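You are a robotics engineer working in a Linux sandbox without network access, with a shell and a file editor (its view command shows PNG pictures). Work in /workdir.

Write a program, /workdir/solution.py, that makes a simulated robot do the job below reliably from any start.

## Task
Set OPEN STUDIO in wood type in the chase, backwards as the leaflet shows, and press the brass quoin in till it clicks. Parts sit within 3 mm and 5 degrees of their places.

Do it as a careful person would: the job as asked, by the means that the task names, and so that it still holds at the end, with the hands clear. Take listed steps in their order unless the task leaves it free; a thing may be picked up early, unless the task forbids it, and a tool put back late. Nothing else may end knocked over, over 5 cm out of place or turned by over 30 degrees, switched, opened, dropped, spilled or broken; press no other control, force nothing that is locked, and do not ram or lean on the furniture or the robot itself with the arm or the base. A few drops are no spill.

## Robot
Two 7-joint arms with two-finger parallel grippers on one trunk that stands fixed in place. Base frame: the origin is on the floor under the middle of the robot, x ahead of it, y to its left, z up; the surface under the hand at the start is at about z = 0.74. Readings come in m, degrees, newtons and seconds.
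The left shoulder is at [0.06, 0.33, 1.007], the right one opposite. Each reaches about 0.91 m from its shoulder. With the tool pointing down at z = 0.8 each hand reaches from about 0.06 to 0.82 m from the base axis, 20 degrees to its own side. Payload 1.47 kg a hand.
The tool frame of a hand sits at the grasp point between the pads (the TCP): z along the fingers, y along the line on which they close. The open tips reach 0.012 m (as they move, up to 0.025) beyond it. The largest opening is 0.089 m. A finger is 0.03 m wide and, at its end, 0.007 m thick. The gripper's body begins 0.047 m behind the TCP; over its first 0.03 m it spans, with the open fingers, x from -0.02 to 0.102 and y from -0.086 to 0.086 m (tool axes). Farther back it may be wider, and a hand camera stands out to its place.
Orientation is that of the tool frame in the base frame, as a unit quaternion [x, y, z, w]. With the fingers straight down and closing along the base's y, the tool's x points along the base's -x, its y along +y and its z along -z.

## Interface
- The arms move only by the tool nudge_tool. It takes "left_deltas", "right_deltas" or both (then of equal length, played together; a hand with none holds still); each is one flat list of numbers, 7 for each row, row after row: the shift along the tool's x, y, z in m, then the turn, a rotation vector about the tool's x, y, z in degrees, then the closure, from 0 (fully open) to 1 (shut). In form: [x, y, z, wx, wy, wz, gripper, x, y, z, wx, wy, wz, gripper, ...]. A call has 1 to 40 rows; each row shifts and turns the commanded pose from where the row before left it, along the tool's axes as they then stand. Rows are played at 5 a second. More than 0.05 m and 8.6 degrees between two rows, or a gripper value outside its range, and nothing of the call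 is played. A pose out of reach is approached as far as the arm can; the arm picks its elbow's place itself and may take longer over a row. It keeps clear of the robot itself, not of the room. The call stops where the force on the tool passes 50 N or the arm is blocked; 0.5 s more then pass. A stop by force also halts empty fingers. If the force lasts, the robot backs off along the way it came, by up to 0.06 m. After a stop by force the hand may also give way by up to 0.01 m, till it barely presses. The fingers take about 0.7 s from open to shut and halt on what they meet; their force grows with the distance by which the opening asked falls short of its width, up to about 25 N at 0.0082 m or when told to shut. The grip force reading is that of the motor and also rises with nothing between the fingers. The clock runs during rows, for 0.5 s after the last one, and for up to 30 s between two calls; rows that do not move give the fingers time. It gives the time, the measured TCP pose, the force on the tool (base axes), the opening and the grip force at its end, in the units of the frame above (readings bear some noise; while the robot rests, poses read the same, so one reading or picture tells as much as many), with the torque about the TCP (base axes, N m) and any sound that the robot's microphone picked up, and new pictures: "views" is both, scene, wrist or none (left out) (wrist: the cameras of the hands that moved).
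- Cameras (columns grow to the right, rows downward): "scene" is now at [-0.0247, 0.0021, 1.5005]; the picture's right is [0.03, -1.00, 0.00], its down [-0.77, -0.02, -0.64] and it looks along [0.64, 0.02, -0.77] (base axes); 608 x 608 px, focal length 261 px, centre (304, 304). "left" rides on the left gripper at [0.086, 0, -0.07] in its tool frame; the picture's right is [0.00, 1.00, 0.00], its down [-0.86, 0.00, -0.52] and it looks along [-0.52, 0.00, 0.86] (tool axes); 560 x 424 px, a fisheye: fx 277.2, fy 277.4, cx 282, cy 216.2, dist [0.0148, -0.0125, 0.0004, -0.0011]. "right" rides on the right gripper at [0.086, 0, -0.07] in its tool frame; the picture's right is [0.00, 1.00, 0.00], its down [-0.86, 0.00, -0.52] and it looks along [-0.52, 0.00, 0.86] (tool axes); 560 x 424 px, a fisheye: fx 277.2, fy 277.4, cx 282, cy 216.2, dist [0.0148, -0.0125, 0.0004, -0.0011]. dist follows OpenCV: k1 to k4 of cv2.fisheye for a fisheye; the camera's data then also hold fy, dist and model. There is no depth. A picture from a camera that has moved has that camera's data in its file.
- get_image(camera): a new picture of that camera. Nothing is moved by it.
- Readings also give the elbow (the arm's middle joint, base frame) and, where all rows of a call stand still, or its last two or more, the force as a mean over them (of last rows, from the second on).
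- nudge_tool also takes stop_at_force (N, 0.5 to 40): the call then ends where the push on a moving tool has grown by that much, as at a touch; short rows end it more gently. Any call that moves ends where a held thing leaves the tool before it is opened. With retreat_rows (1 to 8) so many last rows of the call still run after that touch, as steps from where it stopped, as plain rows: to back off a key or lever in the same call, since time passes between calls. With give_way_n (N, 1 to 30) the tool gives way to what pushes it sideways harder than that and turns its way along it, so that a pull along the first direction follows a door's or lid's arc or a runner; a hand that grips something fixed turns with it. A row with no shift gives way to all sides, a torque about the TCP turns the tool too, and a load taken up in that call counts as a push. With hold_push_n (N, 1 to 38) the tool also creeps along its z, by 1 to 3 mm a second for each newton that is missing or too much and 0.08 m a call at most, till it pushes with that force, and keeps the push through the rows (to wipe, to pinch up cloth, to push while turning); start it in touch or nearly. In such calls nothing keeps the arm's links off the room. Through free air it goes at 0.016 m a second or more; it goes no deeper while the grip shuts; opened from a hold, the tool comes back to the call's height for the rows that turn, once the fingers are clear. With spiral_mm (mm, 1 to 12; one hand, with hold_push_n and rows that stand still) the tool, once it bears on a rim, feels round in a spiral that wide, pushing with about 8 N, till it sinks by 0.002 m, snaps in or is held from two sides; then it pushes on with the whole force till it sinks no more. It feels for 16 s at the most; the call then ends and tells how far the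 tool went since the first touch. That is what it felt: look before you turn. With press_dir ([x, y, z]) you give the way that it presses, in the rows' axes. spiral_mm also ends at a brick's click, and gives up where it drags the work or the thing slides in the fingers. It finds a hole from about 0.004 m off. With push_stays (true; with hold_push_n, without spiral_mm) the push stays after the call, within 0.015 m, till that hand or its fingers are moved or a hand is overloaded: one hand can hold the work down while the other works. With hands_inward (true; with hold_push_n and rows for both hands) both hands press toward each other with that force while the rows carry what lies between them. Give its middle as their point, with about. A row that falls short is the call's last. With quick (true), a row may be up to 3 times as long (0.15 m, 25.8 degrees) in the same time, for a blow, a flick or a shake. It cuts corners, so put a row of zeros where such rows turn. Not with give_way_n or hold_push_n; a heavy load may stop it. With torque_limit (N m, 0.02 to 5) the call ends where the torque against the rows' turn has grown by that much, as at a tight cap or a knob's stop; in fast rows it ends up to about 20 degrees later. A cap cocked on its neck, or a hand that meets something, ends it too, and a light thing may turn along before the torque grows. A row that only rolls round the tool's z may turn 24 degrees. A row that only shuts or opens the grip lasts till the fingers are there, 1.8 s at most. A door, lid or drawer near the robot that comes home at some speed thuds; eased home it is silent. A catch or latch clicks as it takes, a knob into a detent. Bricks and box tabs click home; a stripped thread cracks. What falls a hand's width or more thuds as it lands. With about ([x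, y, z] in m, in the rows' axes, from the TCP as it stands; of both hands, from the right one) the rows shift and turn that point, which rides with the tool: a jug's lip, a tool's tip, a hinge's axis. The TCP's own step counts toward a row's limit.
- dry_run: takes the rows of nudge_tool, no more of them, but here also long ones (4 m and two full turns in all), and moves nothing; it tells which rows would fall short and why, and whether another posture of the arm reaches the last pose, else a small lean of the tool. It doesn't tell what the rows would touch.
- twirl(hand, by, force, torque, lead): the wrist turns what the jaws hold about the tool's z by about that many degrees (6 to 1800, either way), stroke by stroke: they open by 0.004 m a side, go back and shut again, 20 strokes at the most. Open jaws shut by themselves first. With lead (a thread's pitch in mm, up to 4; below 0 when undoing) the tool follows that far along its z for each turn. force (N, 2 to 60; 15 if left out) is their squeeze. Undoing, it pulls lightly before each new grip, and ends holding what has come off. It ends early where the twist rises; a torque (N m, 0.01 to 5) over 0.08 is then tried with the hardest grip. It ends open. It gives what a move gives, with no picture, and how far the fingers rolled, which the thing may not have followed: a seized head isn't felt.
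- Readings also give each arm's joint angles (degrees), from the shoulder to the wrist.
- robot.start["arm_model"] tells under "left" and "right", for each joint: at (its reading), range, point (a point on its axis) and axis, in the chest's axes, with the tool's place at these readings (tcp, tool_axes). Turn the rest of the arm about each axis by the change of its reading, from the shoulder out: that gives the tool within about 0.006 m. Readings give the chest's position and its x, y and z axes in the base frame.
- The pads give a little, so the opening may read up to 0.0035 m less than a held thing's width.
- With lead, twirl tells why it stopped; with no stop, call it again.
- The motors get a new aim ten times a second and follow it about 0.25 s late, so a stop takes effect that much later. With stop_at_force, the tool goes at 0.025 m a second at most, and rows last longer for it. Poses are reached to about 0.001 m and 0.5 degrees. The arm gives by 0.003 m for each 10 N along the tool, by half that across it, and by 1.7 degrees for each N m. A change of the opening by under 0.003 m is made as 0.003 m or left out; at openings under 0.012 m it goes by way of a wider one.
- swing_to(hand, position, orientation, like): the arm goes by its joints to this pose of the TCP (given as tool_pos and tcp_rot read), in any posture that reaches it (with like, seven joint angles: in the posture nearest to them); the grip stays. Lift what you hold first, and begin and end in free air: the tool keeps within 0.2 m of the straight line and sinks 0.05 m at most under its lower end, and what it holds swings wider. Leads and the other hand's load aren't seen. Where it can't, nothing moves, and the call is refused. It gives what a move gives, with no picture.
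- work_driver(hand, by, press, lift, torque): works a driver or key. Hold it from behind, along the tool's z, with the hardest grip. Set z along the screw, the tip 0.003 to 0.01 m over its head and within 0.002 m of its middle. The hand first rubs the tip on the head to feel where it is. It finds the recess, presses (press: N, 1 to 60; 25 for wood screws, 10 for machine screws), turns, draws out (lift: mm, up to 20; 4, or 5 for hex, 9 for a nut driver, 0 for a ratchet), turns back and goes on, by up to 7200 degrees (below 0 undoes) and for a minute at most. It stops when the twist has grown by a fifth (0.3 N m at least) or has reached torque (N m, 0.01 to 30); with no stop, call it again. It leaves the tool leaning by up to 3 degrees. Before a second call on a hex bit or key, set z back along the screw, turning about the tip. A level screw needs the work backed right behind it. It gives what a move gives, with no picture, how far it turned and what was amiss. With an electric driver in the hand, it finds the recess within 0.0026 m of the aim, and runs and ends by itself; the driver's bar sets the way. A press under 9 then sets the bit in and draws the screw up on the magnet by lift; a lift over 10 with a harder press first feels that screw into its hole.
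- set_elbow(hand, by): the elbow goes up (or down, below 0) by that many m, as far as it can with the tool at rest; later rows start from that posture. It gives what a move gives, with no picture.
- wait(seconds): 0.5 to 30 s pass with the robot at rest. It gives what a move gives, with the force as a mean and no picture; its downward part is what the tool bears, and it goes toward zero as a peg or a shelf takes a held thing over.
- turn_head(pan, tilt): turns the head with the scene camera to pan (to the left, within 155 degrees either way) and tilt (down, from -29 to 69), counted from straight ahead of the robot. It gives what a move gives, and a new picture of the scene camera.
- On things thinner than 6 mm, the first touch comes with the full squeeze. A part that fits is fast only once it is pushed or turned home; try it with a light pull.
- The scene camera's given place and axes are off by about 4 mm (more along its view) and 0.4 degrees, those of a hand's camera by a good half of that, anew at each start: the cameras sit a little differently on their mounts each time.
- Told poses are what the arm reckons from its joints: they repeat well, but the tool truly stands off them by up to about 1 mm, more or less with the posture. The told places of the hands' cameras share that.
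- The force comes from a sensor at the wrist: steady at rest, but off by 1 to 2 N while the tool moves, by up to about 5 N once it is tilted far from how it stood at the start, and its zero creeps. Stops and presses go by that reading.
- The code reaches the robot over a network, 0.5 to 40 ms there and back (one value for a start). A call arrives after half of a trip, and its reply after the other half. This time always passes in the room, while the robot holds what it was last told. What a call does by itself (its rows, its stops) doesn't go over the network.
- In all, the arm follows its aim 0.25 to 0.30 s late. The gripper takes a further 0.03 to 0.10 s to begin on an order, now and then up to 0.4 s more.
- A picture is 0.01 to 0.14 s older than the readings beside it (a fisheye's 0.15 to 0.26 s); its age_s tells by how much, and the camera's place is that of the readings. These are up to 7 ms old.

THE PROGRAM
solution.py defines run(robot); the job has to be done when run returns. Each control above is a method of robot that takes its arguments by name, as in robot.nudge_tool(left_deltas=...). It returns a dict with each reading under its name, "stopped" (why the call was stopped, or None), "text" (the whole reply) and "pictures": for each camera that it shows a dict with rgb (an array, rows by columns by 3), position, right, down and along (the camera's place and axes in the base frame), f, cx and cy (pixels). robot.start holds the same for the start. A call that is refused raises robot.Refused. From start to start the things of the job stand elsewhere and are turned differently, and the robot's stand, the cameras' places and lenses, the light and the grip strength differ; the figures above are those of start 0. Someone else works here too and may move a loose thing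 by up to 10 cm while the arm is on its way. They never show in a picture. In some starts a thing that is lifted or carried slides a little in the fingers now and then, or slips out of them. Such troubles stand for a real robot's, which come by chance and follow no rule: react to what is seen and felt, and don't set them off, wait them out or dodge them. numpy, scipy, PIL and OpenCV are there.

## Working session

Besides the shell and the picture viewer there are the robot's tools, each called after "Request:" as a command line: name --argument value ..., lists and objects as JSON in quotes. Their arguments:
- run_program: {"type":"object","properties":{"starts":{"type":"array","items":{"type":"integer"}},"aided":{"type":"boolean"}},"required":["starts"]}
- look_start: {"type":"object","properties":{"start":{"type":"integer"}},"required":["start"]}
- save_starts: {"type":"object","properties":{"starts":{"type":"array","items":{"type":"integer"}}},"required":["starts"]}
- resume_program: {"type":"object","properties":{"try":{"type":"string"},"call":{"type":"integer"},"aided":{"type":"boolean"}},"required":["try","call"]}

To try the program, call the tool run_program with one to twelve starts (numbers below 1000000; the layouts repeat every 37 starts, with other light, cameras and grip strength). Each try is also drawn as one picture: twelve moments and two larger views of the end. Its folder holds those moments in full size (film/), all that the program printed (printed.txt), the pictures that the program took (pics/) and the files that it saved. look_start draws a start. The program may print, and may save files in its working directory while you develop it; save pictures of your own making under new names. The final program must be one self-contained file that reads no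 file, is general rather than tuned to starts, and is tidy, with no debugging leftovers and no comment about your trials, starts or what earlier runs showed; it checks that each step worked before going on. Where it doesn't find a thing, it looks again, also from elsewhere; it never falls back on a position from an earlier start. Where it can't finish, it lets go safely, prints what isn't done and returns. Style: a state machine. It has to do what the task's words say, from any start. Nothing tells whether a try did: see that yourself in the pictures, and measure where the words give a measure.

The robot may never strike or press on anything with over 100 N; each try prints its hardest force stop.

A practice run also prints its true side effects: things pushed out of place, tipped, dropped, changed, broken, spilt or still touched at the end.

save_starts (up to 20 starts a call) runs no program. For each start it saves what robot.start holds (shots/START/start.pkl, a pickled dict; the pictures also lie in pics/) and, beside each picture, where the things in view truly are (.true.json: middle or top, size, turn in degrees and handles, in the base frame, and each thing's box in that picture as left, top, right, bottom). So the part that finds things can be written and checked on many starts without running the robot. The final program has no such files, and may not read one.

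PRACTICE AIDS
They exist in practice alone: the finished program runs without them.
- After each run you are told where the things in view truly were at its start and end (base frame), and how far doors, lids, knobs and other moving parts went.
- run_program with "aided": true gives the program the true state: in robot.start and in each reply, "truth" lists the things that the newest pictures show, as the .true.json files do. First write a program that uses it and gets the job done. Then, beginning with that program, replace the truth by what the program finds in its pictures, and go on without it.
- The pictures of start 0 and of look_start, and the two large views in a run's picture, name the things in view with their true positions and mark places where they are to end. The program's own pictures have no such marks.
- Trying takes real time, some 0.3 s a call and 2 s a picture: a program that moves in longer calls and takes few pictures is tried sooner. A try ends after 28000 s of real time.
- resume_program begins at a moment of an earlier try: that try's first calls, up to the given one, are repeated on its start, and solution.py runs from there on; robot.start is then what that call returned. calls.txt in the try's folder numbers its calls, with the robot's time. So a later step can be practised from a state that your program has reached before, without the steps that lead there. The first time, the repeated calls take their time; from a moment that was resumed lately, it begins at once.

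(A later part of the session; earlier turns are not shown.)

```bash
cd /workdir && cat src/f_arm.py src/g_plan.py
```

```text
# ---------------------------------------------------------------- the arms

FINGERS_DOWN = np.diag([-1.0, 1.0, -1.0])
LONGEST_STRETCH = 0.634
CAMERA_MOUNT = Pose((0.0856, 0, -0.069), turn((0, 1, 0), -31.15) @ turn(UP, 90))


def tool_axes(yaw, lean=0.0, roll=0.0):
    """Tool axes; yaw is where its camera looks, and lean tips the fingers that way."""
    return Rotation.from_euler('ZYX', [yaw, -lean, roll], degrees=True).as_matrix() @ FINGERS_DOWN


def tool_angles(R):
    return Rotation.from_matrix(R @ FINGERS_DOWN).as_euler('ZYX', degrees=True) * (1, -1, 1)


def hand_boxes(inner, outer):
    """Middles and half sizes (tool frame) of boxes round the hand, as its fingers go between two openings."""
    tip, y = tip_reach(inner), outer / 2
    spans = [((-0.017, -y - 0.03, -0.047), (0.017, y + 0.03, tip - PAD_LENGTH)),
             ((-0.025, -0.091, -0.077), (0.107, 0.091, -0.042)),
             ((-0.048, -0.080, -0.150), (0.120, 0.080, -0.077)),
             ((-0.055, -0.055, -0.300), (0.055, 0.055, -0.150))]
    for s in (-1, 1):
        spans += [((-FINGER_WIDTH / 2, s * inner / 2, tip - PAD_LENGTH), (FINGER_WIDTH / 2, s * (y + FINGER_TIP), tip)),
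                  ((-0.008, s * inner / 2, tip - PAD_LENGTH), (0.008, s * (y + FINGER_BACK), tip - 7 * MM))]
    low, high = np.array(spans).transpose(1, 0, 2)
    return (low + high) / 2, np.abs(high - low) / 2


def clearance(places, axes, hand, boxes):
    """For many poses of the tool, at least how far the hand's boxes stay from the given ones."""
    middles, halves = hand
    least = np.full(len(places), np.inf)
    for pose, half in boxes:
        relative = axes.transpose(0, 2, 1) @ pose.R
        apart = np.einsum('ni,nij->nj', pose.p - places, axes)[:, None] - middles
        by_hand = np.abs(apart) - halves - (np.abs(relative) @ half)[:, None]
        by_box = np.abs(apart @ relative) - half - halves @ np.abs(relative)
        least = np.minimum(least, np.maximum(by_hand, by_box).max(2).min(1))
    return least


def lowest(places, axes, hand):
    """The height of the hand's lowest point."""
    middles, halves = hand
    return places[..., 2] + (axes[..., 2, :] @ middles.T - np.abs(axes[..., 2, :]) @ halves.T).min(-1)


def stacked(poses):
    return np.array([pose.p for pose in poses]), np.array([pose.R for pose in poses])


def line(start, end, step):
    """Poses from start (left out) to end, no more than a step or 4 degrees apart."""
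    spin = Rotation.from_matrix(end.R @ start.R.T).as_rotvec()
    count = int(max(np.linalg.norm(end.p - start.p) / step, np.degrees(np.linalg.norm(spin)) / 4)) + 1
    return [Pose(start.p + t * (end.p - start.p), Rotation.from_rotvec(t * spin).as_matrix() @ start.R)
            for t in np.arange(1, count + 1) / count]


class Arm:
    """One arm: its readings, what it can reach, and its moves."""

    def __init__(self, robot, name):
        self.robot, self.name = robot, name
        self.side = 1 if name == 'left' else -1
        self.shoulder = np.array(robot.start['chest position']) + (0.06, 0.33 * self.side, 0)
        place = self.shoulder + (0.30, 0.12 * self.side, 0.043)
        self.rest = Pose(place, tool_axes(self.bearing(place) + 60 * self.side))
        self.mount = CAMERA_MOUNT
        self.closure = 0.0
        self.clicks = 0
        self.read(robot.start)

    def read(self, reply):
        self.reply = reply
        self.pose = Pose(reply[self.name + '_tool_pos'], Rotation.from_quat(reply[self.name + '_tcp_rot']).as_matrix())
        self.gap, self.force = reply[self.name + '_finger_gap'], np.array(reply[self.name + '_contact_force'])
        self.swivel, self.roll = reply[self.name + '_joint angles'][2::4]
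        self.clicks += len(re.findall(r'heard:.*(?:snap|click)', reply.get('text', '')))

    def bearing(self, place):
        return np.degrees(np.arctan2(place[1] - self.shoulder[1], place[0] - self.shoulder[0]))

    def stretch(self, places, axes):
        """The distance from shoulder to wrist, and the angle that the last joint has left to its stop."""
        back = np.einsum('...i,...ij->...j', self.shoulder - places, axes) + (0, 0, 0.247)
        across = np.hypot(back[..., 0], back[..., 1])
        return np.hypot(back[..., 2], across - 0.076), np.degrees(np.arccos(back[..., 0] / across))

    def strain(self, places, axes):
        """A cost for holding the tool at poses; infinite beyond reach."""
        stretch, spare = self.stretch(places, axes)
        cost = 25 * np.maximum(stretch - 0.59, 0) + 10 * np.maximum(0.26 - stretch, 0) + 0.03 * np.maximum(35 - spare, 0)
        return np.where((stretch < LONGEST_STRETCH) & (stretch > 0.17) & (spare > 14), cost, np.inf)

    def angles_at(self, pose):
        """The tool's angles, with the yaw counted as the last joint has to turn for it."""
        angles, bearing = tool_angles(pose.R), self.bearing(pose.p)
        if pose is self.pose:
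            angles[0] += 360 * round((bearing + self.side * (self.roll + 180) - angles[0]) / 360)
        else:
            angles[0] = bearing + self.side * (self.side * (angles[0] - bearing) % 360)
        return angles

    def route(self, start, end, hand, floor, wall, corners=(), step=0.04):
        """Poses from start to end that keep the hand above a floor and off a box.

        They pass the corners if these are in reach, and the hand turns nearer in if it must.
        """
        first, last = self.angles_at(start), self.angles_at(end)
        room = min(0.02, clearance(*stacked([start, end]), hand, [wall]).min() - 0.002)
        routes = []
        for via, pull in itertools.product((corners, ()), (0, 0.04, 0.08, 0.13, 0.2)):
            inward = [p - pull * unit((p - self.shoulder) * (1, 0.4, 0)) for p in (start.p, end.p)]
            turning = np.array([inward[0], *via, inward[1]])
            gone = np.cumsum([0, *np.linalg.norm(np.diff(turning, axis=0), axis=1) + 1e-6])
            stops = [(start.p, first), *zip(turning, first + np.outer(gone / gone[-1], last - first)), (end.p, last)]
            poses = []
            for (p, a), (q, b) in zip(stops, stops[1:]):
                count = int(np.ceil(max(np.linalg.norm(q - p) / step, np.abs(b - a).sum() / 8) - 1e-6))
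                poses += [Pose(p + t * (q - p), tool_axes(*(a + t * (b - a)))) for t in np.arange(1, count + 1) / count]
            poses = [pose.shifted(UP * max(0, floor - lowest(pose.p, pose.R, hand))) for pose in poses[:-1]] + [end]
            places, axes = stacked(poses)
            fault = (max(room - clearance(places, axes, hand, [wall]).min(), 0)
                     + max(self.stretch(places, axes)[0].max() - LONGEST_STRETCH - 0.002, 0))
            if fault == 0:
                return poses
            routes.append((fault, poses))
        return min(routes, key=lambda route: route[0])[1]

    def in_steps(self, poses):
        """The poses, with more put in where they lie over a row apart."""
        steps = []
        for here, pose in zip([self.pose] + poses, poses):
            far = np.linalg.norm(pose.p - here.p) > 0.049 or np.trace(here.R.T @ pose.R) < 2.979
            steps += line(here, pose, 0.04) if far else [pose]
        return steps

    def rows(self, poses):
        """The argument that takes the tool from where it is through the poses."""
        rows = []
        for here, there in zip([self.pose] + poses, poses):
            spin = Rotation.from_matrix(here.R.T @ there.R).as_rotvec(degrees=True)
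            rows += [float(v) for v in (*here.to_local(there.p), *spin, self.closure)]
        return {self.name + '_deltas': rows}

    def can_follow(self, poses):
        """Whether the robot reckons that the arm can go through the poses."""
        every = -(-len(poses) // 38)
        try:
            return 'fall short' not in self.robot.dry_run(**self.rows(poses[every - 1:-1:every] + poses[-1:]))['text']
        except self.robot.Refused:
            return True

    def follow(self, poses, opening=None, look=False, **options):
        """Go through the poses, passing over a few that are out of reach. Tells whether the move ran to its end."""
        if opening is not None:
            self.closure = float(np.clip(1 - opening / FULL_GAP, 0, 1))
        if look:
            before = poses[-2] if len(poses) > 1 else self.pose
            poses = poses[:-1] + [Pose(0.25 * before.p + 0.75 * poses[-1].p, poses[-1].R)] + poses[-1:] * 3
        for _ in range(8):
            poses = self.in_steps(poses)
            views = 'wrist' if look and len(poses) <= 40 else 'none'
            self.read(self.robot.nudge_tool(**self.rows(poses[:40]), views=views, **options))
            short = re.search(r'out of reach.*?row (\d+)', self.reply['text'])
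            if short: dbg('SHORT', short[1], len(poses), show=True)
            poses = poses[int(short[1]) if short else 40:]
            if self.reply['stopped'] or not poses:
                break
        return not (self.reply['stopped'] or poses)

    def set_fingers(self, opening):
        self.closure = float(np.clip(1 - opening / FULL_GAP, 0, 1))
        self.read(self.robot.nudge_tool(**{self.name + '_deltas': [0.0] * 6 + [self.closure]}, views='none'))

    def feel(self, shift, force):
        """Shift the tool, slowly at the end, till it meets something."""
        end = self.pose.shifted(shift)
        near = end.shifted(-unit(shift) * min(8 * MM, np.linalg.norm(shift)))
        if self.follow(line(self.pose, near, 1.2 * MM) + line(near, end, 0.6 * MM), stop_at_force=force):
            # The arm still aims at the end and would spring there once it's free: take that back.
            lag = (end.p - self.pose.p) @ unit(shift)
            if lag > 0.8 * MM:
                self.follow([self.pose.shifted(-lag * unit(shift))])

    def swing_to_rest(self):
        """Go to the resting place with the elbow up, whatever the posture was."""
        try:
            self.read(self.robot.swing_to(hand=self.name, position=self.rest.p.tolist(),
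                                          orientation=Rotation.from_matrix(self.rest.R).as_quat().tolist(),
                                          like=[-self.side * float(self.bearing(self.rest.p)), -30, 0, 130, 0, 70, -120]))
        except self.robot.Refused:
            self.follow([self.rest])

    def shot(self):
        """The picture that came with the last move, or a new one, and the tool's pose for it."""
        if self.name not in self.reply.get('pictures', {}) or self.reply['stopped']:
            self.follow([self.pose], look=True)
        return self.reply['pictures'][self.name], self.pose


# ---------------------------------------------------------------- planning

@functools.lru_cache(None)
def grips(kind, closing):
    """Ways to hold a part across one of its axes: the tool's places and axes in the part's frame, and a cost."""
    shape = SHAPES[kind]
    across, other, high = np.eye(3)[[(0, 1, 2), (1, 0, 2), (2, 0, 1)][closing], ]
    side, top, foot = shape.half @ other, shape.half @ high - shape.relief * high[2], -shape.half @ high
    offsets = np.arange(-7, 8) * 8 * MM if kind == 'stick' else np.arange(-9, 10) * 2 * MM
    angle, offset, height = (v.ravel() for v in np.meshgrid(
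        np.arange(-180, 180, 7.5), offsets, np.arange(top - 1 * MM, foot, -1.5 * MM)))
    down = turn(across, angle) @ -high
    edge = np.cross(across, down)
    tips = np.outer(offset, other) + np.outer(height, high)
    x, z = (v.ravel() * MM for v in np.meshgrid(np.arange(-14, 15, 2), np.arange(0.25, 14, 0.5)))
    aside, up = ((tips @ way)[:, None] + np.outer(edge @ way, x) - np.outer(down @ way, z) for way in (other, high))
    touching = (np.abs(aside) < side) & (up > foot) & (up < top)
    bite = touching.sum(1) / (min(FINGER_WIDTH, 2 * side) / MM)
    lopsided = np.abs((aside * touching).sum(1)) / np.maximum(touching.sum(1), 1) / MM
    cost = (0.35 * np.maximum(9 - bite, 0) + 4 * np.maximum(4.5 - bite, 0) + 0.04 * np.abs(bite - 12.5)
            + 0.02 * lopsided + 0.01 * np.abs(offset) / MM + 0.05 * np.maximum(np.abs(offset) / MM - 30, 0))
    keep = bite > 3.4
    places = (tips - tip_reach(2 * shape.half[closing]) * down)[keep]
    axes = np.stack([edge, np.broadcast_to(across, edge.shape), down], -1)[keep]
    return np.vstack([places] * 2), np.vstack([axes, axes * (-1, -1, 1)]), np.tile(cost[keep], 2)


def setting_grips(kind):
    """The grips by which a part can go into the chase."""
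    places, axes, cost = grips(kind, 1)
    upright = lean_of(axes) < 40
    return places[upright], axes[upright], cost[upright]


def carried(pose, places, axes):
    """Tool poses in the world, from poses in a part's frame."""
    return pose.to_world(places), pose.R @ axes


def lean_of(axes):
    return np.degrees(np.arccos(np.clip(-axes[..., 2, 2], -1, 1)))


class Plan:
    """One pick: the arm, its grip in the part's frame, the fingers' opening, and the part's goal.

    The goal is the part's slot if final, else a place from which it's taken
    anew. The stance is how the part is turned as the fingers close on it.
    """

    def __init__(self, cost, arm, part, grip, opening, goal, final, stance=Pose((0, 0, 0))):
        self.cost, self.arm, self.part, self.grip, self.opening = cost, arm, part, grip, opening
        self.goal, self.final, self.stance = goal, final, stance
        self.width = 2 * np.abs(grip.R[:, 1]) @ part.shape.half

    @property
    def pick(self):
        return self.part.pose @ self.stance @ self.grip

    @property
    def hover(self):
        return self.pick @ Pose((0, 0, -0.06))

    @property
    def manner(self):
        """What sets this plan apart from others for the same part."""
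        return self.arm.name, self.final, tuple(np.round(self.pick.R[:2, 1]))


class Planner:
    """Chooses arm and grip so that the hand reaches and touches nothing but the part."""

    RELEASE = 5 * MM

    def __init__(self, bench, arms):
        self.bench, self.arms = bench, arms

    def obstacles(self, near, but=None, in_forme=None):
        bench = self.bench
        leaflet, half = bench.leaflet_box()
        boxes = [part.box for part in bench.loose if part is not but] + bench.chase_boxes()
        boxes += [part.box for part in bench.in_forme] if in_forme is None else in_forme
        boxes = [box for box in boxes if box_distance(near, box) < 0.22]
        return boxes + [bench.board_box(), (leaflet, half + 5 * MM),
                        (Pose((0, 0, bench.table_z - 1)), np.array([5, 5, 1]))]

    def reach_cost(self, arm, places, axes, rise=0.045):
        return np.maximum(arm.strain(places, axes), arm.strain(places + rise * UP, axes)) + 0.03 * lean_of(axes)

    def pick_costs(self, arm, part, width, places, axes, cost):
        """Add what it costs to take a part by these grips. Gives the costs and the fingers' openings."""
        places, axes = carried(part.pose, places, axes)
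        hover = places - 0.06 * axes[:, :, 2]
        cost = np.where(lean_of(axes) < 62, cost + np.maximum(self.reach_cost(arm, places, axes),
                                                              arm.strain(hover, axes)), np.inf)
        fit_for = np.flatnonzero(np.isfinite(cost))
        boxes = self.obstacles(part.pose.p, but=part)
        extra, opening = np.full(len(cost), np.inf), np.zeros(len(cost))
        for spare, penalty in ((14 * MM, 0), (7 * MM, 0.8)):
            room = clearance(places[fit_for], axes[fit_for], hand_boxes(width, width + spare), boxes)
            price = np.where(room > 1 * MM, penalty + 0.6 * np.maximum(3.5 - room / MM, 0), np.inf)
            better = fit_for[price < extra[fit_for]]
            extra[better], opening[better] = price[price < extra[fit_for]], width + spare
            fit_for = fit_for[price > 0.8]
        return cost + extra, opening

    # ---- straight into the slot

    def drops(self, slot, target, places, axes, spare, margin):
        """For each grip, the least height above the floor at which the part can be let go in its slot."""
        bench, width = self.bench, 2 * SHAPES[slot.kind].half[1]
        hand = hand_boxes(width, width + self.RELEASE)
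        packed = [(bench.chase @ Pose(other.place), other.part.shape.half) for other in bench.slots if other.part]
        boxes = [(pose, half + (margin, min(margin, 0), 0)) for pose, half in self.obstacles(target.p, in_forme=packed)
                 if box_distance(target.p, (pose, half)) < 0.14]
        places, axes = carried(target, places, axes)
        drop, waiting = np.full(len(places), np.inf), np.arange(len(places))
        for height in np.arange(max(slot.drop - 2 * MM, 0.8 * MM), slot.drop + spare, 0.6 * MM):
            room = np.min([clearance(places[waiting] + bench.chase.R @ way + height * UP, axes[waiting], hand, boxes)
                           for way in (0 * UP, -sum(slot.early + slot.late) * BACK_OFF)], 0)
            drop[waiting[room > 1.4 * MM]] = height
            waiting = waiting[room <= 1.4 * MM]
        return drop

    def targets(self, slot):
        """The pose in which a slot's part is let go; two if it looks the same either way round."""
        return [self.bench.chase @ Pose(slot.place - slot.short * AHEAD, turn(UP, yaw))
                for yaw in ((0, 180) if slot.kind in SAME_BOTH_WAYS else (0,))]

    def set_costs(self, arm, slot, target, places, axes, cost):
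        """Add what it costs to set a part by these grips."""
        cost = cost + self.reach_cost(arm, *carried(target, places, axes), rise=0.035)
        chosen = np.flatnonzero(cost < min(cost.min() + 6, 99))
        drop = np.full(len(cost), np.inf)
        drop[chosen] = self.drops(slot, target, places[chosen], axes[chosen], 3 * MM, 1 * MM)
        return cost + 0.3 * (drop - slot.drop) / MM

    def direct(self, part, slot):
        """Plans that take a part straight to its slot."""
        places, axes, cost = setting_grips(part.kind)
        plans = []
        for arm in self.arms if part.pose.tilt < 50 else ():
            pick, opening = self.pick_costs(arm, part, 2 * part.shape.half[1], places, axes, cost)
            for target in self.targets(slot):
                total = self.set_costs(arm, slot, target, places, axes, pick)
                for flip in (-1, 1):
                    k = np.where(axes[:, 1, 1] * flip > 0, total, np.inf).argmin()
                    if np.isfinite(total[k]) and axes[k, 1, 1] * flip > 0:
                        plans.append(Plan(total[k], arm, part, Pose(places[k], axes[k]), opening[k], target, True))
        return plans

    # ---- by way of a free spot

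    def free_spots(self, part, slot):
        """Spots with room for a part, a cost for each, and the yaws in which it may lie there.

        A stick on its side can't be stood up in the fingers: it's laid over
        the board's near edge, from where it rolls a quarter turn onto the table.
        """
        bench, radius = self.bench, np.linalg.norm(part.shape.half[:2])
        on_edge = part.kind == 'stick' and part.pose.tilt > 45
        depths = [-BOARD_SIZE[1] / 2 - 2.5 * MM] if on_edge else np.arange(-0.33, 0.1, 0.03)
        spots = bench.board.to_world(np.stack(np.meshgrid(np.arange(-0.36, 0.37, 0.03), depths, [0]), -1).reshape(-1, 3))
        if on_edge:
            room = np.minimum(bench.off_chase(spots), BOARD_SIZE[0] / 2 + 0.03 - np.abs(bench.board.to_local(spots)[:, 0]))
        else:
            spots[:, 2] = bench.ground_under(spots)
            room = np.minimum(np.abs(bench.off_board(spots)) + 0.02, bench.off_chase(spots))
        room -= radius
        for other in bench.loose:
            if other is not part:
                room = np.minimum(room, box_distance(spots, other.box) - min(radius, 0.03))
        keep = [k for k in np.flatnonzero(room > 0.03) if bench.is_bare(spots[k], radius + 0.02)]
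        spots, room = spots[keep], room[keep]
        costs = []
        for arm in self.arms:
            setting = self.set_costs(arm, slot, self.targets(slot)[0], *setting_grips(slot.kind)).min()
            stretch = arm.stretch(spots + 0.07 * UP, FINGERS_DOWN)[0]
            costs.append(min(setting, 20) + 30 * np.maximum(stretch - 0.55, 0) + 20 * np.maximum(0.3 - stretch, 0))
        yaws = bench.board.yaw + np.arange(0, 360, 180 if on_edge else 20)
        return spots, np.min(costs, 0) + 25 * np.maximum(0.06 - room, 0), yaws

    def rests(self, arm, part, grip, posture, free_spots):
        """The best pose in which to lay a held part down, with its axes as in posture but for a yaw: (cost, pose)."""
        spots, spot_costs, yaws = free_spots
        width = 2 * np.abs(grip.R[:, 1]) @ part.shape.half
        turned = turn(UP, yaws) @ posture
        height = np.abs(posture[2]) @ part.shape.half + 0.7 * MM
        which, way = (v.ravel() for v in np.meshgrid(np.arange(len(spots)), np.arange(len(turned))))
        places, axes = spots[which] + height * UP + turned[way] @ grip.p, turned[way] @ grip.R
        now = part.pose.R @ grip.R
        cost = (spot_costs[which] + self.reach_cost(arm, places, axes) + 2 * np.linalg.norm(places - part.pose.p, axis=1)
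                + 0.1 * (3 - np.einsum('nij,ij->n', axes, now)))
        others = [other.box for other in self.bench.loose if other is not part]
        cost[clearance(spots[which] + height * UP, turned[way], (np.zeros((1, 3)), part.shape.half[None]), others) < 0.025] = np.inf
        for k in np.argsort(cost)[:60]:
            if np.isfinite(cost[k]) and clearance(places[[k]], axes[[k]], hand_boxes(width, width + 0.014),
                                                  self.obstacles(places[k], but=part))[0] > 2 * MM:
                return cost[k], Pose(spots[which[k]] + height * UP, turned[way[k]])
        return np.inf, None

    @staticmethod
    def postures(part, closing):
        """Axes with which a part that is held across one of them may be laid down, and a cost for what it then needs."""
        up = part.pose.R[2]
        if abs(up[closing]) > 0.72 or part.shape.half[closing] > FULL_GAP / 2:
            return []
        if closing == 2:
            return [(max(FACES_UP[1:5], key=lambda R: R[2] @ up), 12)]
        rolls = [(roll, 0.05 * abs(roll)) for roll in (0, 10, -10, 20, -20)]
        if part.kind != 'stick' and up[2] < 0.7:
            rolls += [(side * roll, (3 if up[2] < -0.7 else 9) + 0.05 * (roll - 90) + 2 * (closing == 0))
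                      for side in (-1, 1) for roll in (90, 100, 110)]
        if up[2] < -0.7:
            rolls.append((180, 12))
        return [(turn(np.eye(3)[closing], roll), cost) for roll, cost in rolls]

    @staticmethod
    def stances(part):
        """A stick can be taken with the hand tipped a little to either side of it, at a cost."""
        for roll in (0, 12, -12, 24, -24) if part.kind == 'stick' else (0,):
            R = turn(RIGHT, roll)
            up = part.pose.R[2]
            yield Pose(up * ((np.abs(up @ R) - np.abs(up)) @ part.shape.half), R), 0.15 * abs(roll)

    def by_stages(self, part, slot):
        """Plans that lay a part down where it's easier to take, and face up if it can be done."""
        spots = self.free_spots(part, slot)
        plans = []
        for closing, arm, (stance, stance_cost) in itertools.product(range(3), self.arms, self.stances(part)):
            postures = self.postures(part, closing)
            if not postures or not len(spots[0]):
                continue
            places, axes, cost = grips(part.kind, closing)
            width = 2 * part.shape.half[closing]
            pick, opening = self.pick_costs(arm, part, width, *carried(stance, places, axes), cost + stance_cost)
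            options = []
            for n, (R, posture_cost) in enumerate(postures):
                laid = carried(Pose(UP * (np.abs(R[2]) @ part.shape.half), R), places, axes)
                fine = (lowest(*laid, hand_boxes(width, width + 0.014)) > 2.5 * MM) & (lean_of(laid[1]) < 62)
                total = np.where(fine, pick + posture_cost, np.inf)
                for flip in (-1, 1):
                    ranked = np.where(axes[:, closing, 1] * flip > 0, total + 0.03 * lean_of(laid[1]), np.inf)
                    k = ranked.argmin()
                    options.append((ranked[k], total[k], k, n))
            for rank, total, k, n in sorted(options)[:4]:
                if np.isfinite(rank):
                    grip = Pose(places[k], axes[k])
                    extra, rest = self.rests(arm, part, grip, postures[n][0], spots)
                    if rest is not None:
                        plans.append(Plan(total + extra + 5, arm, part, grip, opening[k], rest, False, stance))
        return plans

    def plans(self, parts, slot, good_enough):
        """Plans for filling a slot with one of the parts: by stages too, unless a direct one is good enough."""
        plans = [plan for part in parts for plan in self.direct(part, slot)]
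        if min((plan.cost for plan in plans), default=np.inf) > good_enough:
            plans += [plan for part in parts for plan in self.by_stages(part, slot)]
        return plans
```

```bash
cd /workdir && sed -n 1,330p src/h_main.py
```

```text
# ------------------------------------------------------- the state machine

TOUCH = 2.5         # N; the chase slides at about twice that
OVER_WALL = CHASE_WALL + 1.5 * MM


class Compositor:
    """Each state is a method that does one step and returns the next state."""

    def __init__(self, robot):
        self.robot = robot
        self.arms = [Arm(robot, 'left'), Arm(robot, 'right')]
        self.bench = self.planner = None
        self.busy = None            # the arm that is over the bench
        self.plan = None
        self.held = None            # the held part's pose in the tool's frame
        self.latest = None          # the slot that was filled last
        self.stray = None           # a part that lies in the chase where no grip fits
        self.spot = None            # where to look for a part that has gone astray
        self.empty_spots = []       # where a close look didn't bear a part out
        self.surveys = 0
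        self.tries = collections.Counter()
        self.trouble = None

    def run(self):
        state = self.find_chase
        while state:
            dbg_state(self, state)
            try:
                state = state()
            except self.robot.Refused as refusal:
                dbg('refused', str(refusal), show=True)
                state = self.after_refusal(state, refusal)
        print(f'Not done: {self.trouble}.' if self.trouble else 'The forme is set and the quoin has clicked.')

    def after_refusal(self, state, refusal):
        if state == self.withdraw:
            self.trouble = self.trouble or f'the hand could not be taken away ({refusal})'
            return None
        if not self.surveys or self.too_often('refusal', 3):
            return self.stop(f'the robot refused a move ({refusal})')
        return self.set_aside if self.held else self.choose

    @property
    def locked(self):
        return any(arm.clicks for arm in self.arms)

    @property
    def slot(self):
        """The first empty slot."""
        return next((slot for slot in self.bench.slots if slot.part is None), None)

    def too_often(self, what, limit):
        """Count a try at something for the present slot."""
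        self.tries[self.slot, what] += 1
        return self.tries[self.slot, what] > limit

    def stop(self, trouble):
        self.trouble = trouble
        return self.withdraw

    # ---- moving about

    def hand_of(self, arm):
        """The boxes of a hand, with what it holds."""
        middles, halves = hand_boxes(arm.gap, arm.gap)
        if self.held is None:
            return middles, halves
        return np.vstack([middles, self.held.p]), np.vstack([halves, np.abs(self.held.R) @ self.plan.part.shape.half])

    def way(self, arm, start, end, loaded=False):
        """The poses between two, high enough over the bench; slower, and round the forme, with a part in hand."""
        bench, hand = self.bench, self.hand_of(arm)
        if loaded:
            return arm.route(start, end, hand, bench.chase.p[2] + 0.038, bench.leaflet_box(),
                             bench.way_round(start.p, end.p), step=0.022)
        return arm.route(start, end, hand, bench.chase.p[2] + 0.05, bench.leaflet_box())

    def travel(self, arm, end, opening=None, look=False):
        """Take a hand to a pose above the bench, with the other one out of the way."""
        self.make_way(arm)
        self.busy = arm
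        return arm.follow(self.way(arm, arm.pose, end), opening, look)

    def make_way(self, arm=None):
        """Take the hand that is over the bench to its resting place, unless it's the given one."""
        if self.busy not in (None, arm):
            arm, self.busy = self.busy, None
            arm.follow(self.way(arm, arm.pose, arm.rest), FULL_GAP)
            if np.linalg.norm(arm.pose.p - arm.rest.p) > 0.03 or abs(arm.swivel) > 25:
                arm.swing_to_rest()

    def photo(self, arm, gap=None):
        picture = HandPicture(*arm.shot(), gap or arm.gap, arm.mount)
        self.bench.read_colours(picture)
        return picture

    def back_out(self, arm, look=False, aside=0.0):
        """Draw the fingers out along their length, then aside to bring the camera over the place."""
        poses = [arm.pose @ Pose((0, 0, -d)) for d in (0.003, 0.009, 0.018, 0.034, 0.058)]
        if aside:
            poses += line(poses[-1], poses[-1].shifted(0.015 * UP - aside * unit(arm.pose.R[:, 0] * (1, 1, 0))), 0.03)
        arm.follow(poses, look=look)

    def fingers_over(self, point):
        """Bring shut fingers over a point in the chase, square with it. Gives their pose with the tips at the point."""
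        options = []
        for arm, flip, tip in itertools.product(self.arms, (0, 180), range(0, 35, 5)):
            R = turn(turn(UP, arm.bearing(point)) @ -AHEAD, tip) @ tool_axes(self.bench.chase.yaw + flip)
            pose = Pose(point, R) @ Pose((0, 0, -tip_reach(0)))
            cost = self.planner.reach_cost(arm, pose.p, R) + 0.08 * tip + (arm is not self.busy) - 0.2 * np.sum(R * arm.pose.R)
            options.append((cost, arm, pose))
        _, arm, pose = min(options, key=lambda option: option[0])
        pose = pose.shifted(UP * (point[2] - lowest(pose.p, pose.R, hand_boxes(0, 0))))
        self.travel(arm, pose.shifted(0.04 * UP), 0)
        arm.set_fingers(0)
        return pose

    def view_of(self, arm, spot, distance, side_on, slope):
        """A pose from which a hand's camera looks down at a spot, or None if there is none."""
        bearing = arm.bearing(spot)
        yaw = arm.side * side_on + (0 if -arm.side * bearing > 25 else bearing + 25 * arm.side)
        for tip in range(0, 55, 5):
            tipped = turn(turn(UP, bearing) @ -AHEAD, tip)
            R = tipped @ tool_axes(yaw)
            pose = Pose(spot - distance * tipped @ tool_axes(yaw, slope)[:, 2] - R @ arm.mount.p, R)
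            pose = pose.shifted(UP * max(0, self.bench.chase.p[2] + 0.05 - lowest(pose.p, R, self.hand_of(arm))))
            if (np.isfinite(arm.strain(pose.p, R)) and arm.stretch(pose.p, R)[0] < 0.62
                    and clearance(*stacked([pose]), self.hand_of(arm), [self.bench.leaflet_box()])[0] > 0.03):
                return pose
        return None

    def shots(self, arm, views):
        """Take a picture from each view that there is."""
        shots = []
        for pose in filter(None, views):
            self.travel(arm, pose, FULL_GAP, look=True)
            shots.append(arm.shot())
        return shots

    # ---- states: finding things

    def find_chase(self):
        for arm in self.arms:
            arm.swing_to_rest()
        for pan, tilt in ((0, 52), (20, 45), (-20, 45), (0, 65)):
            scene = [Picture(self.robot.turn_head(pan=pan, tilt=tilt)['pictures']['scene'])]
            match, chase = find_slab(scene, CHASE_OUTER, 0.762)
            if match > 0.6:
                board = find_slab(scene, BOARD_SIZE[:2], 0.752)[1]
                self.bench = Bench(chase.shifted(-0.006 * UP), board)
                self.planner = Planner(self.bench, self.arms)
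                return self.survey
        return self.stop('the chase was not found')

    def survey(self):
        """Both hands photograph the bench, each time from other places."""
        bench, again = self.bench, self.surveys % 3
        self.surveys += 1
        depths = ((-0.125, 0.035), (-0.2, 0.09), (-0.26, -0.06))[again]
        widths = ((0.40, 0.24, 0.08), (0.48, 0.32, 0.16, 0), (0.44, 0.26, 0.08))[again]
        spots = [(x, depths[0]) for x in widths] + [(x, depths[1]) for x in widths[::-1]]
        pictures = []
        for arm in sorted(self.arms, key=lambda arm: arm is not self.busy):
            shots = self.shots(arm, [self.view_of(arm, bench.board.to_world((-arm.side * x, y, 0)), 0.25,
                                                  (0, 130, 65)[again], 18) for x, y in spots])
            if self.surveys == 1:
                mount, support = find_mount(shots, arm.mount)
                arm.mount = mount if support > 0.4 else arm.mount
                dbg('mount', mount.p * 1000, support)
            pictures += [HandPicture(data, pose, FULL_GAP, arm.mount) for data, pose in shots]
        if not bench.measure_fixed_things(pictures):
            return self.stop('the chase or its board could not be measured') if self.too_often('chase', 2) else self.survey
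        bench.loose = []
        bench.discover(pictures, fallen=self.surveys > 1)
        dbg('chase', bench.chase.p, 'found', ' '.join(part.kind + ('/%.0f' % part.pose.tilt if part.pose.tilt > 1 else '') for part in bench.loose), show=True)
        return self.choose

    def look_around(self):
        """Look at a spot from all sides, for a part that has gone astray there."""
        bench = self.bench
        spot = np.append(self.spot[:2], bench.board.p[2])
        arm = min(self.arms, key=lambda arm: np.linalg.norm(spot - arm.shoulder) + 0.15 * (arm is not self.busy))
        shots = self.shots(arm, [self.view_of(arm, spot, 0.2, side_on, 32) for side_on in (15, 105, 195, 285)])
        pictures = [HandPicture(data, pose, FULL_GAP, arm.mount) for data, pose in shots]
        for picture in pictures:
            bench.read_colours(picture)
        if bench.off_chase(spot) < 0.04:
            if not bench.follow_chase(pictures) and not self.too_often('chase', 2):
                return self.survey
            for slot in bench.review_forme(pictures):
                slot.part = None
        bench.loose = [part for part in bench.loose if np.linalg.norm((part.pose.p - spot)[:2]) > 0.03]
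        bench.forget_missing(pictures)
        bench.discover(pictures, within=0.3, fallen=True)
        dbg('around', len(pictures), ' '.join(part.kind + ('/%.0f' % part.pose.tilt if part.pose.tilt > 1 else '') for part in bench.loose), show=True)
        return self.choose

    def choose(self):
        """Decide on the next step."""
        slot, bench = self.slot, self.bench
        if bench.lost_chase:
            return self.survey
        if slot is None:
            return self.proof if self.locked else self.press
        if self.too_often('plan', 20):
            return self.stop(f'the {slot.kind} could not be set')
        later = [other for other in bench.slots[bench.slots.index(slot):] if other.part]
        short, skew = (3 * MM, 4) if later or slot.kind == 'quoin' else (25 * MM, 10)
        for part in bench.loose:
            if bench.stands_at(slot, part, short, skew) and not self.too_often('take over', 1):
                bench.loose.remove(part)
                part.pose = bench.laid_flat(part.shape, part.pose, part.pose.p + UP)
                slot.part, self.latest = part, slot
                dbg('take over', slot.kind, show=True)
                if later or slot.kind == 'quoin':
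                    return self.choose
                self.fingers_over(part.pose.p + 0.01 * UP)
                return self.push
        if self.locked or any(other.kind == 'stick' for other in later):
            return self.stop(f'the {slot.kind} is not right and is shut in') if self.too_often('survey', 1) else self.survey
        for other in later:
            bench.loose.append(other.part)
            other.part = None
        return self.plan_pick

    def plan_pick(self):
        """Plan how to take the next part; first what lies in the chase and doesn't belong there."""
        slot, bench, planner = self.slot, self.bench, self.planner
        if self.busy and abs(self.busy.swivel) > 65:
            self.make_way()
        parts = [part for part in bench.loose if part.kind == slot.kind]
        if not parts and slot.kind in LETTER_WIDTHS:
            parts = [part for part in bench.loose if part.unreadable]
        if not parts:
            return self.stop(f'the {slot.kind} was not found') if self.too_often('survey', 3) else self.survey
        strays = [part for part in bench.loose if bench.off_chase(part.pose.p) < 0.01]
        parts = [part for part in parts if part in strays] or parts
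        in_the_way = [part for part in strays if part not in parts and self.tries[slot, 'drag'] < 3]
        if in_the_way:
            self.plan = self.best_plan([plan for part in in_the_way for plan in planner.by_stages(part, slot)])
        else:
            self.plan = self.best_plan(planner.plans(parts, slot, 5 - self.tries[slot, 'plan'] // 4 * 5))
        if self.plan is None and strays and not self.too_often('drag', 2):
            self.stray = (in_the_way or strays)[0]
            return self.drag
        near = [part for part in bench.loose if part not in parts
                and min(box_distance(part.pose.p, other.box) for other in parts) < 0.06]
        self.plan = self.plan or self.best_plan([plan for part in near for plan in planner.by_stages(part, slot)])
        if self.plan is None and self.busy:
            self.make_way()
            return self.choose
        if self.plan is None:
            return self.stop(f'no way to take the {slot.kind}') if self.too_often('survey', 3) else self.survey
        dbg('plan', self.plan.part.kind, self.plan.arm.name, self.plan.cost, self.plan.part.pose.p, 'tool', tool_angles(self.plan.pick.R),
            'tip', self.plan.grip.to_world((0, 0, tip_reach(self.plan.width))) * 1000, '' if self.plan.final else 'rest', show=True)
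        return self.approach

    def best_plan(self, plans):
        """The cheapest plan that the arm can follow. What has failed costs more, and so does one more stage."""
        def price(plan):
            return (plan.cost + 0.3 * (plan.arm is not self.busy) + 2 * self.tries[self.slot, plan.manner]
                    + 2 * self.tries[self.slot, 'stage'] * (not plan.final)
                    + 6 * sum(np.linalg.norm(spot - plan.part.pose.p) < 0.02 for spot in self.empty_spots))
        return next((plan for plan in sorted(plans, key=price)[:12] if self.in_reach(plan)), None)

    def in_reach(self, plan):
        arm, down = plan.arm, plan.goal @ plan.grip
        lifted, above = plan.pick.shifted(0.04 * UP), down.shifted(0.03 * UP)
        self.make_way(arm)
        ok = arm.can_follow(self.way(arm, arm.pose, plan.hover) + [plan.pick] + self.way(arm, lifted, above, True) + [down])
        if not ok:
            dbg('not in reach', arm.name, tool_angles(plan.pick.R), tool_angles(down.R), show=True)
        return ok

    # ---- states: taking a part

    def approach(self):
        """Hover over the part and look at it again; it may have been moved."""
        plan, bench = self.plan, self.bench
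        if not self.travel(plan.arm, plan.hover, plan.opening, look=True):
            dbg('stopped', plan.arm.reply['stopped'], show=True)
            return self.failed()
        picture = self.photo(plan.arm)
        before = plan.part
        part = bench.look_closer(before, picture)
        bench.forget_missing([picture])
        bench.discover([picture], within=0.26)
        if part is None:
            dbg('not there', show=True)
            self.spot = before.pose.p
            self.empty_spots.append(self.spot)
            return self.look_around
        if part.kind in SAME_BOTH_WAYS and part.pose.R[:, 1] @ before.pose.R[:, 1] < 0:
            part.pose = part.pose @ Pose((0, 0, 0), turn(UP, 180))
        plan.part = part
        moved = before.pose.inverse() @ part.pose
        dbg('seen', part.kind, moved.p * 1000, moved.yaw, part.pose.tilt, part.colour, part.edges)
        room = clearance(*stacked([plan.pick]), hand_boxes(plan.width, plan.opening),
                         self.planner.obstacles(part.pose.p, but=part))[0]
        if part.kind != before.kind or np.linalg.norm(moved.p) > 0.008 or np.trace(moved.R) < 2.97 or room < 0.3 * MM:
            return self.choose
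        return self.grip

    def failed(self):
        """Note that the plan didn't work, so that another gets its turn."""
        self.tries[self.slot, self.plan.manner] += 1
        return self.choose

    def grip(self):
        plan, arm = self.plan, self.plan.arm
        above = plan.pick @ Pose((0, 0, -0.025))
        arm.follow(line(arm.pose, above, 0.005) + line(above, plan.pick, 0.004) + [plan.pick], stop_at_force=5)
        dbg('at pick', plan.pick.to_local(arm.pose.p) * 1000, arm.reply['stopped'] or '')
        if np.linalg.norm(arm.pose.p - plan.pick.p) > 2.5 * MM:
            dbg('met something', plan.pick.to_local(arm.pose.p) * 1000, show=True)
            self.back_out(arm)
            return self.failed()
        arm.set_fingers(0)
        dbg('gap', (arm.gap - plan.width) * 1000, arm.reply[arm.name + '_contact_force'])
        if not self.holding(arm):
            dbg('missed', arm.gap * 1000, show=True)
            arm.set_fingers(max(plan.opening, arm.gap + 0.006))
            self.back_out(arm)
            return self.failed()
        self.held = arm.pose.inverse() @ plan.part.pose @ plan.stance
        self.held.p[1] = 0
        self.spot = plan.part.pose.p
```

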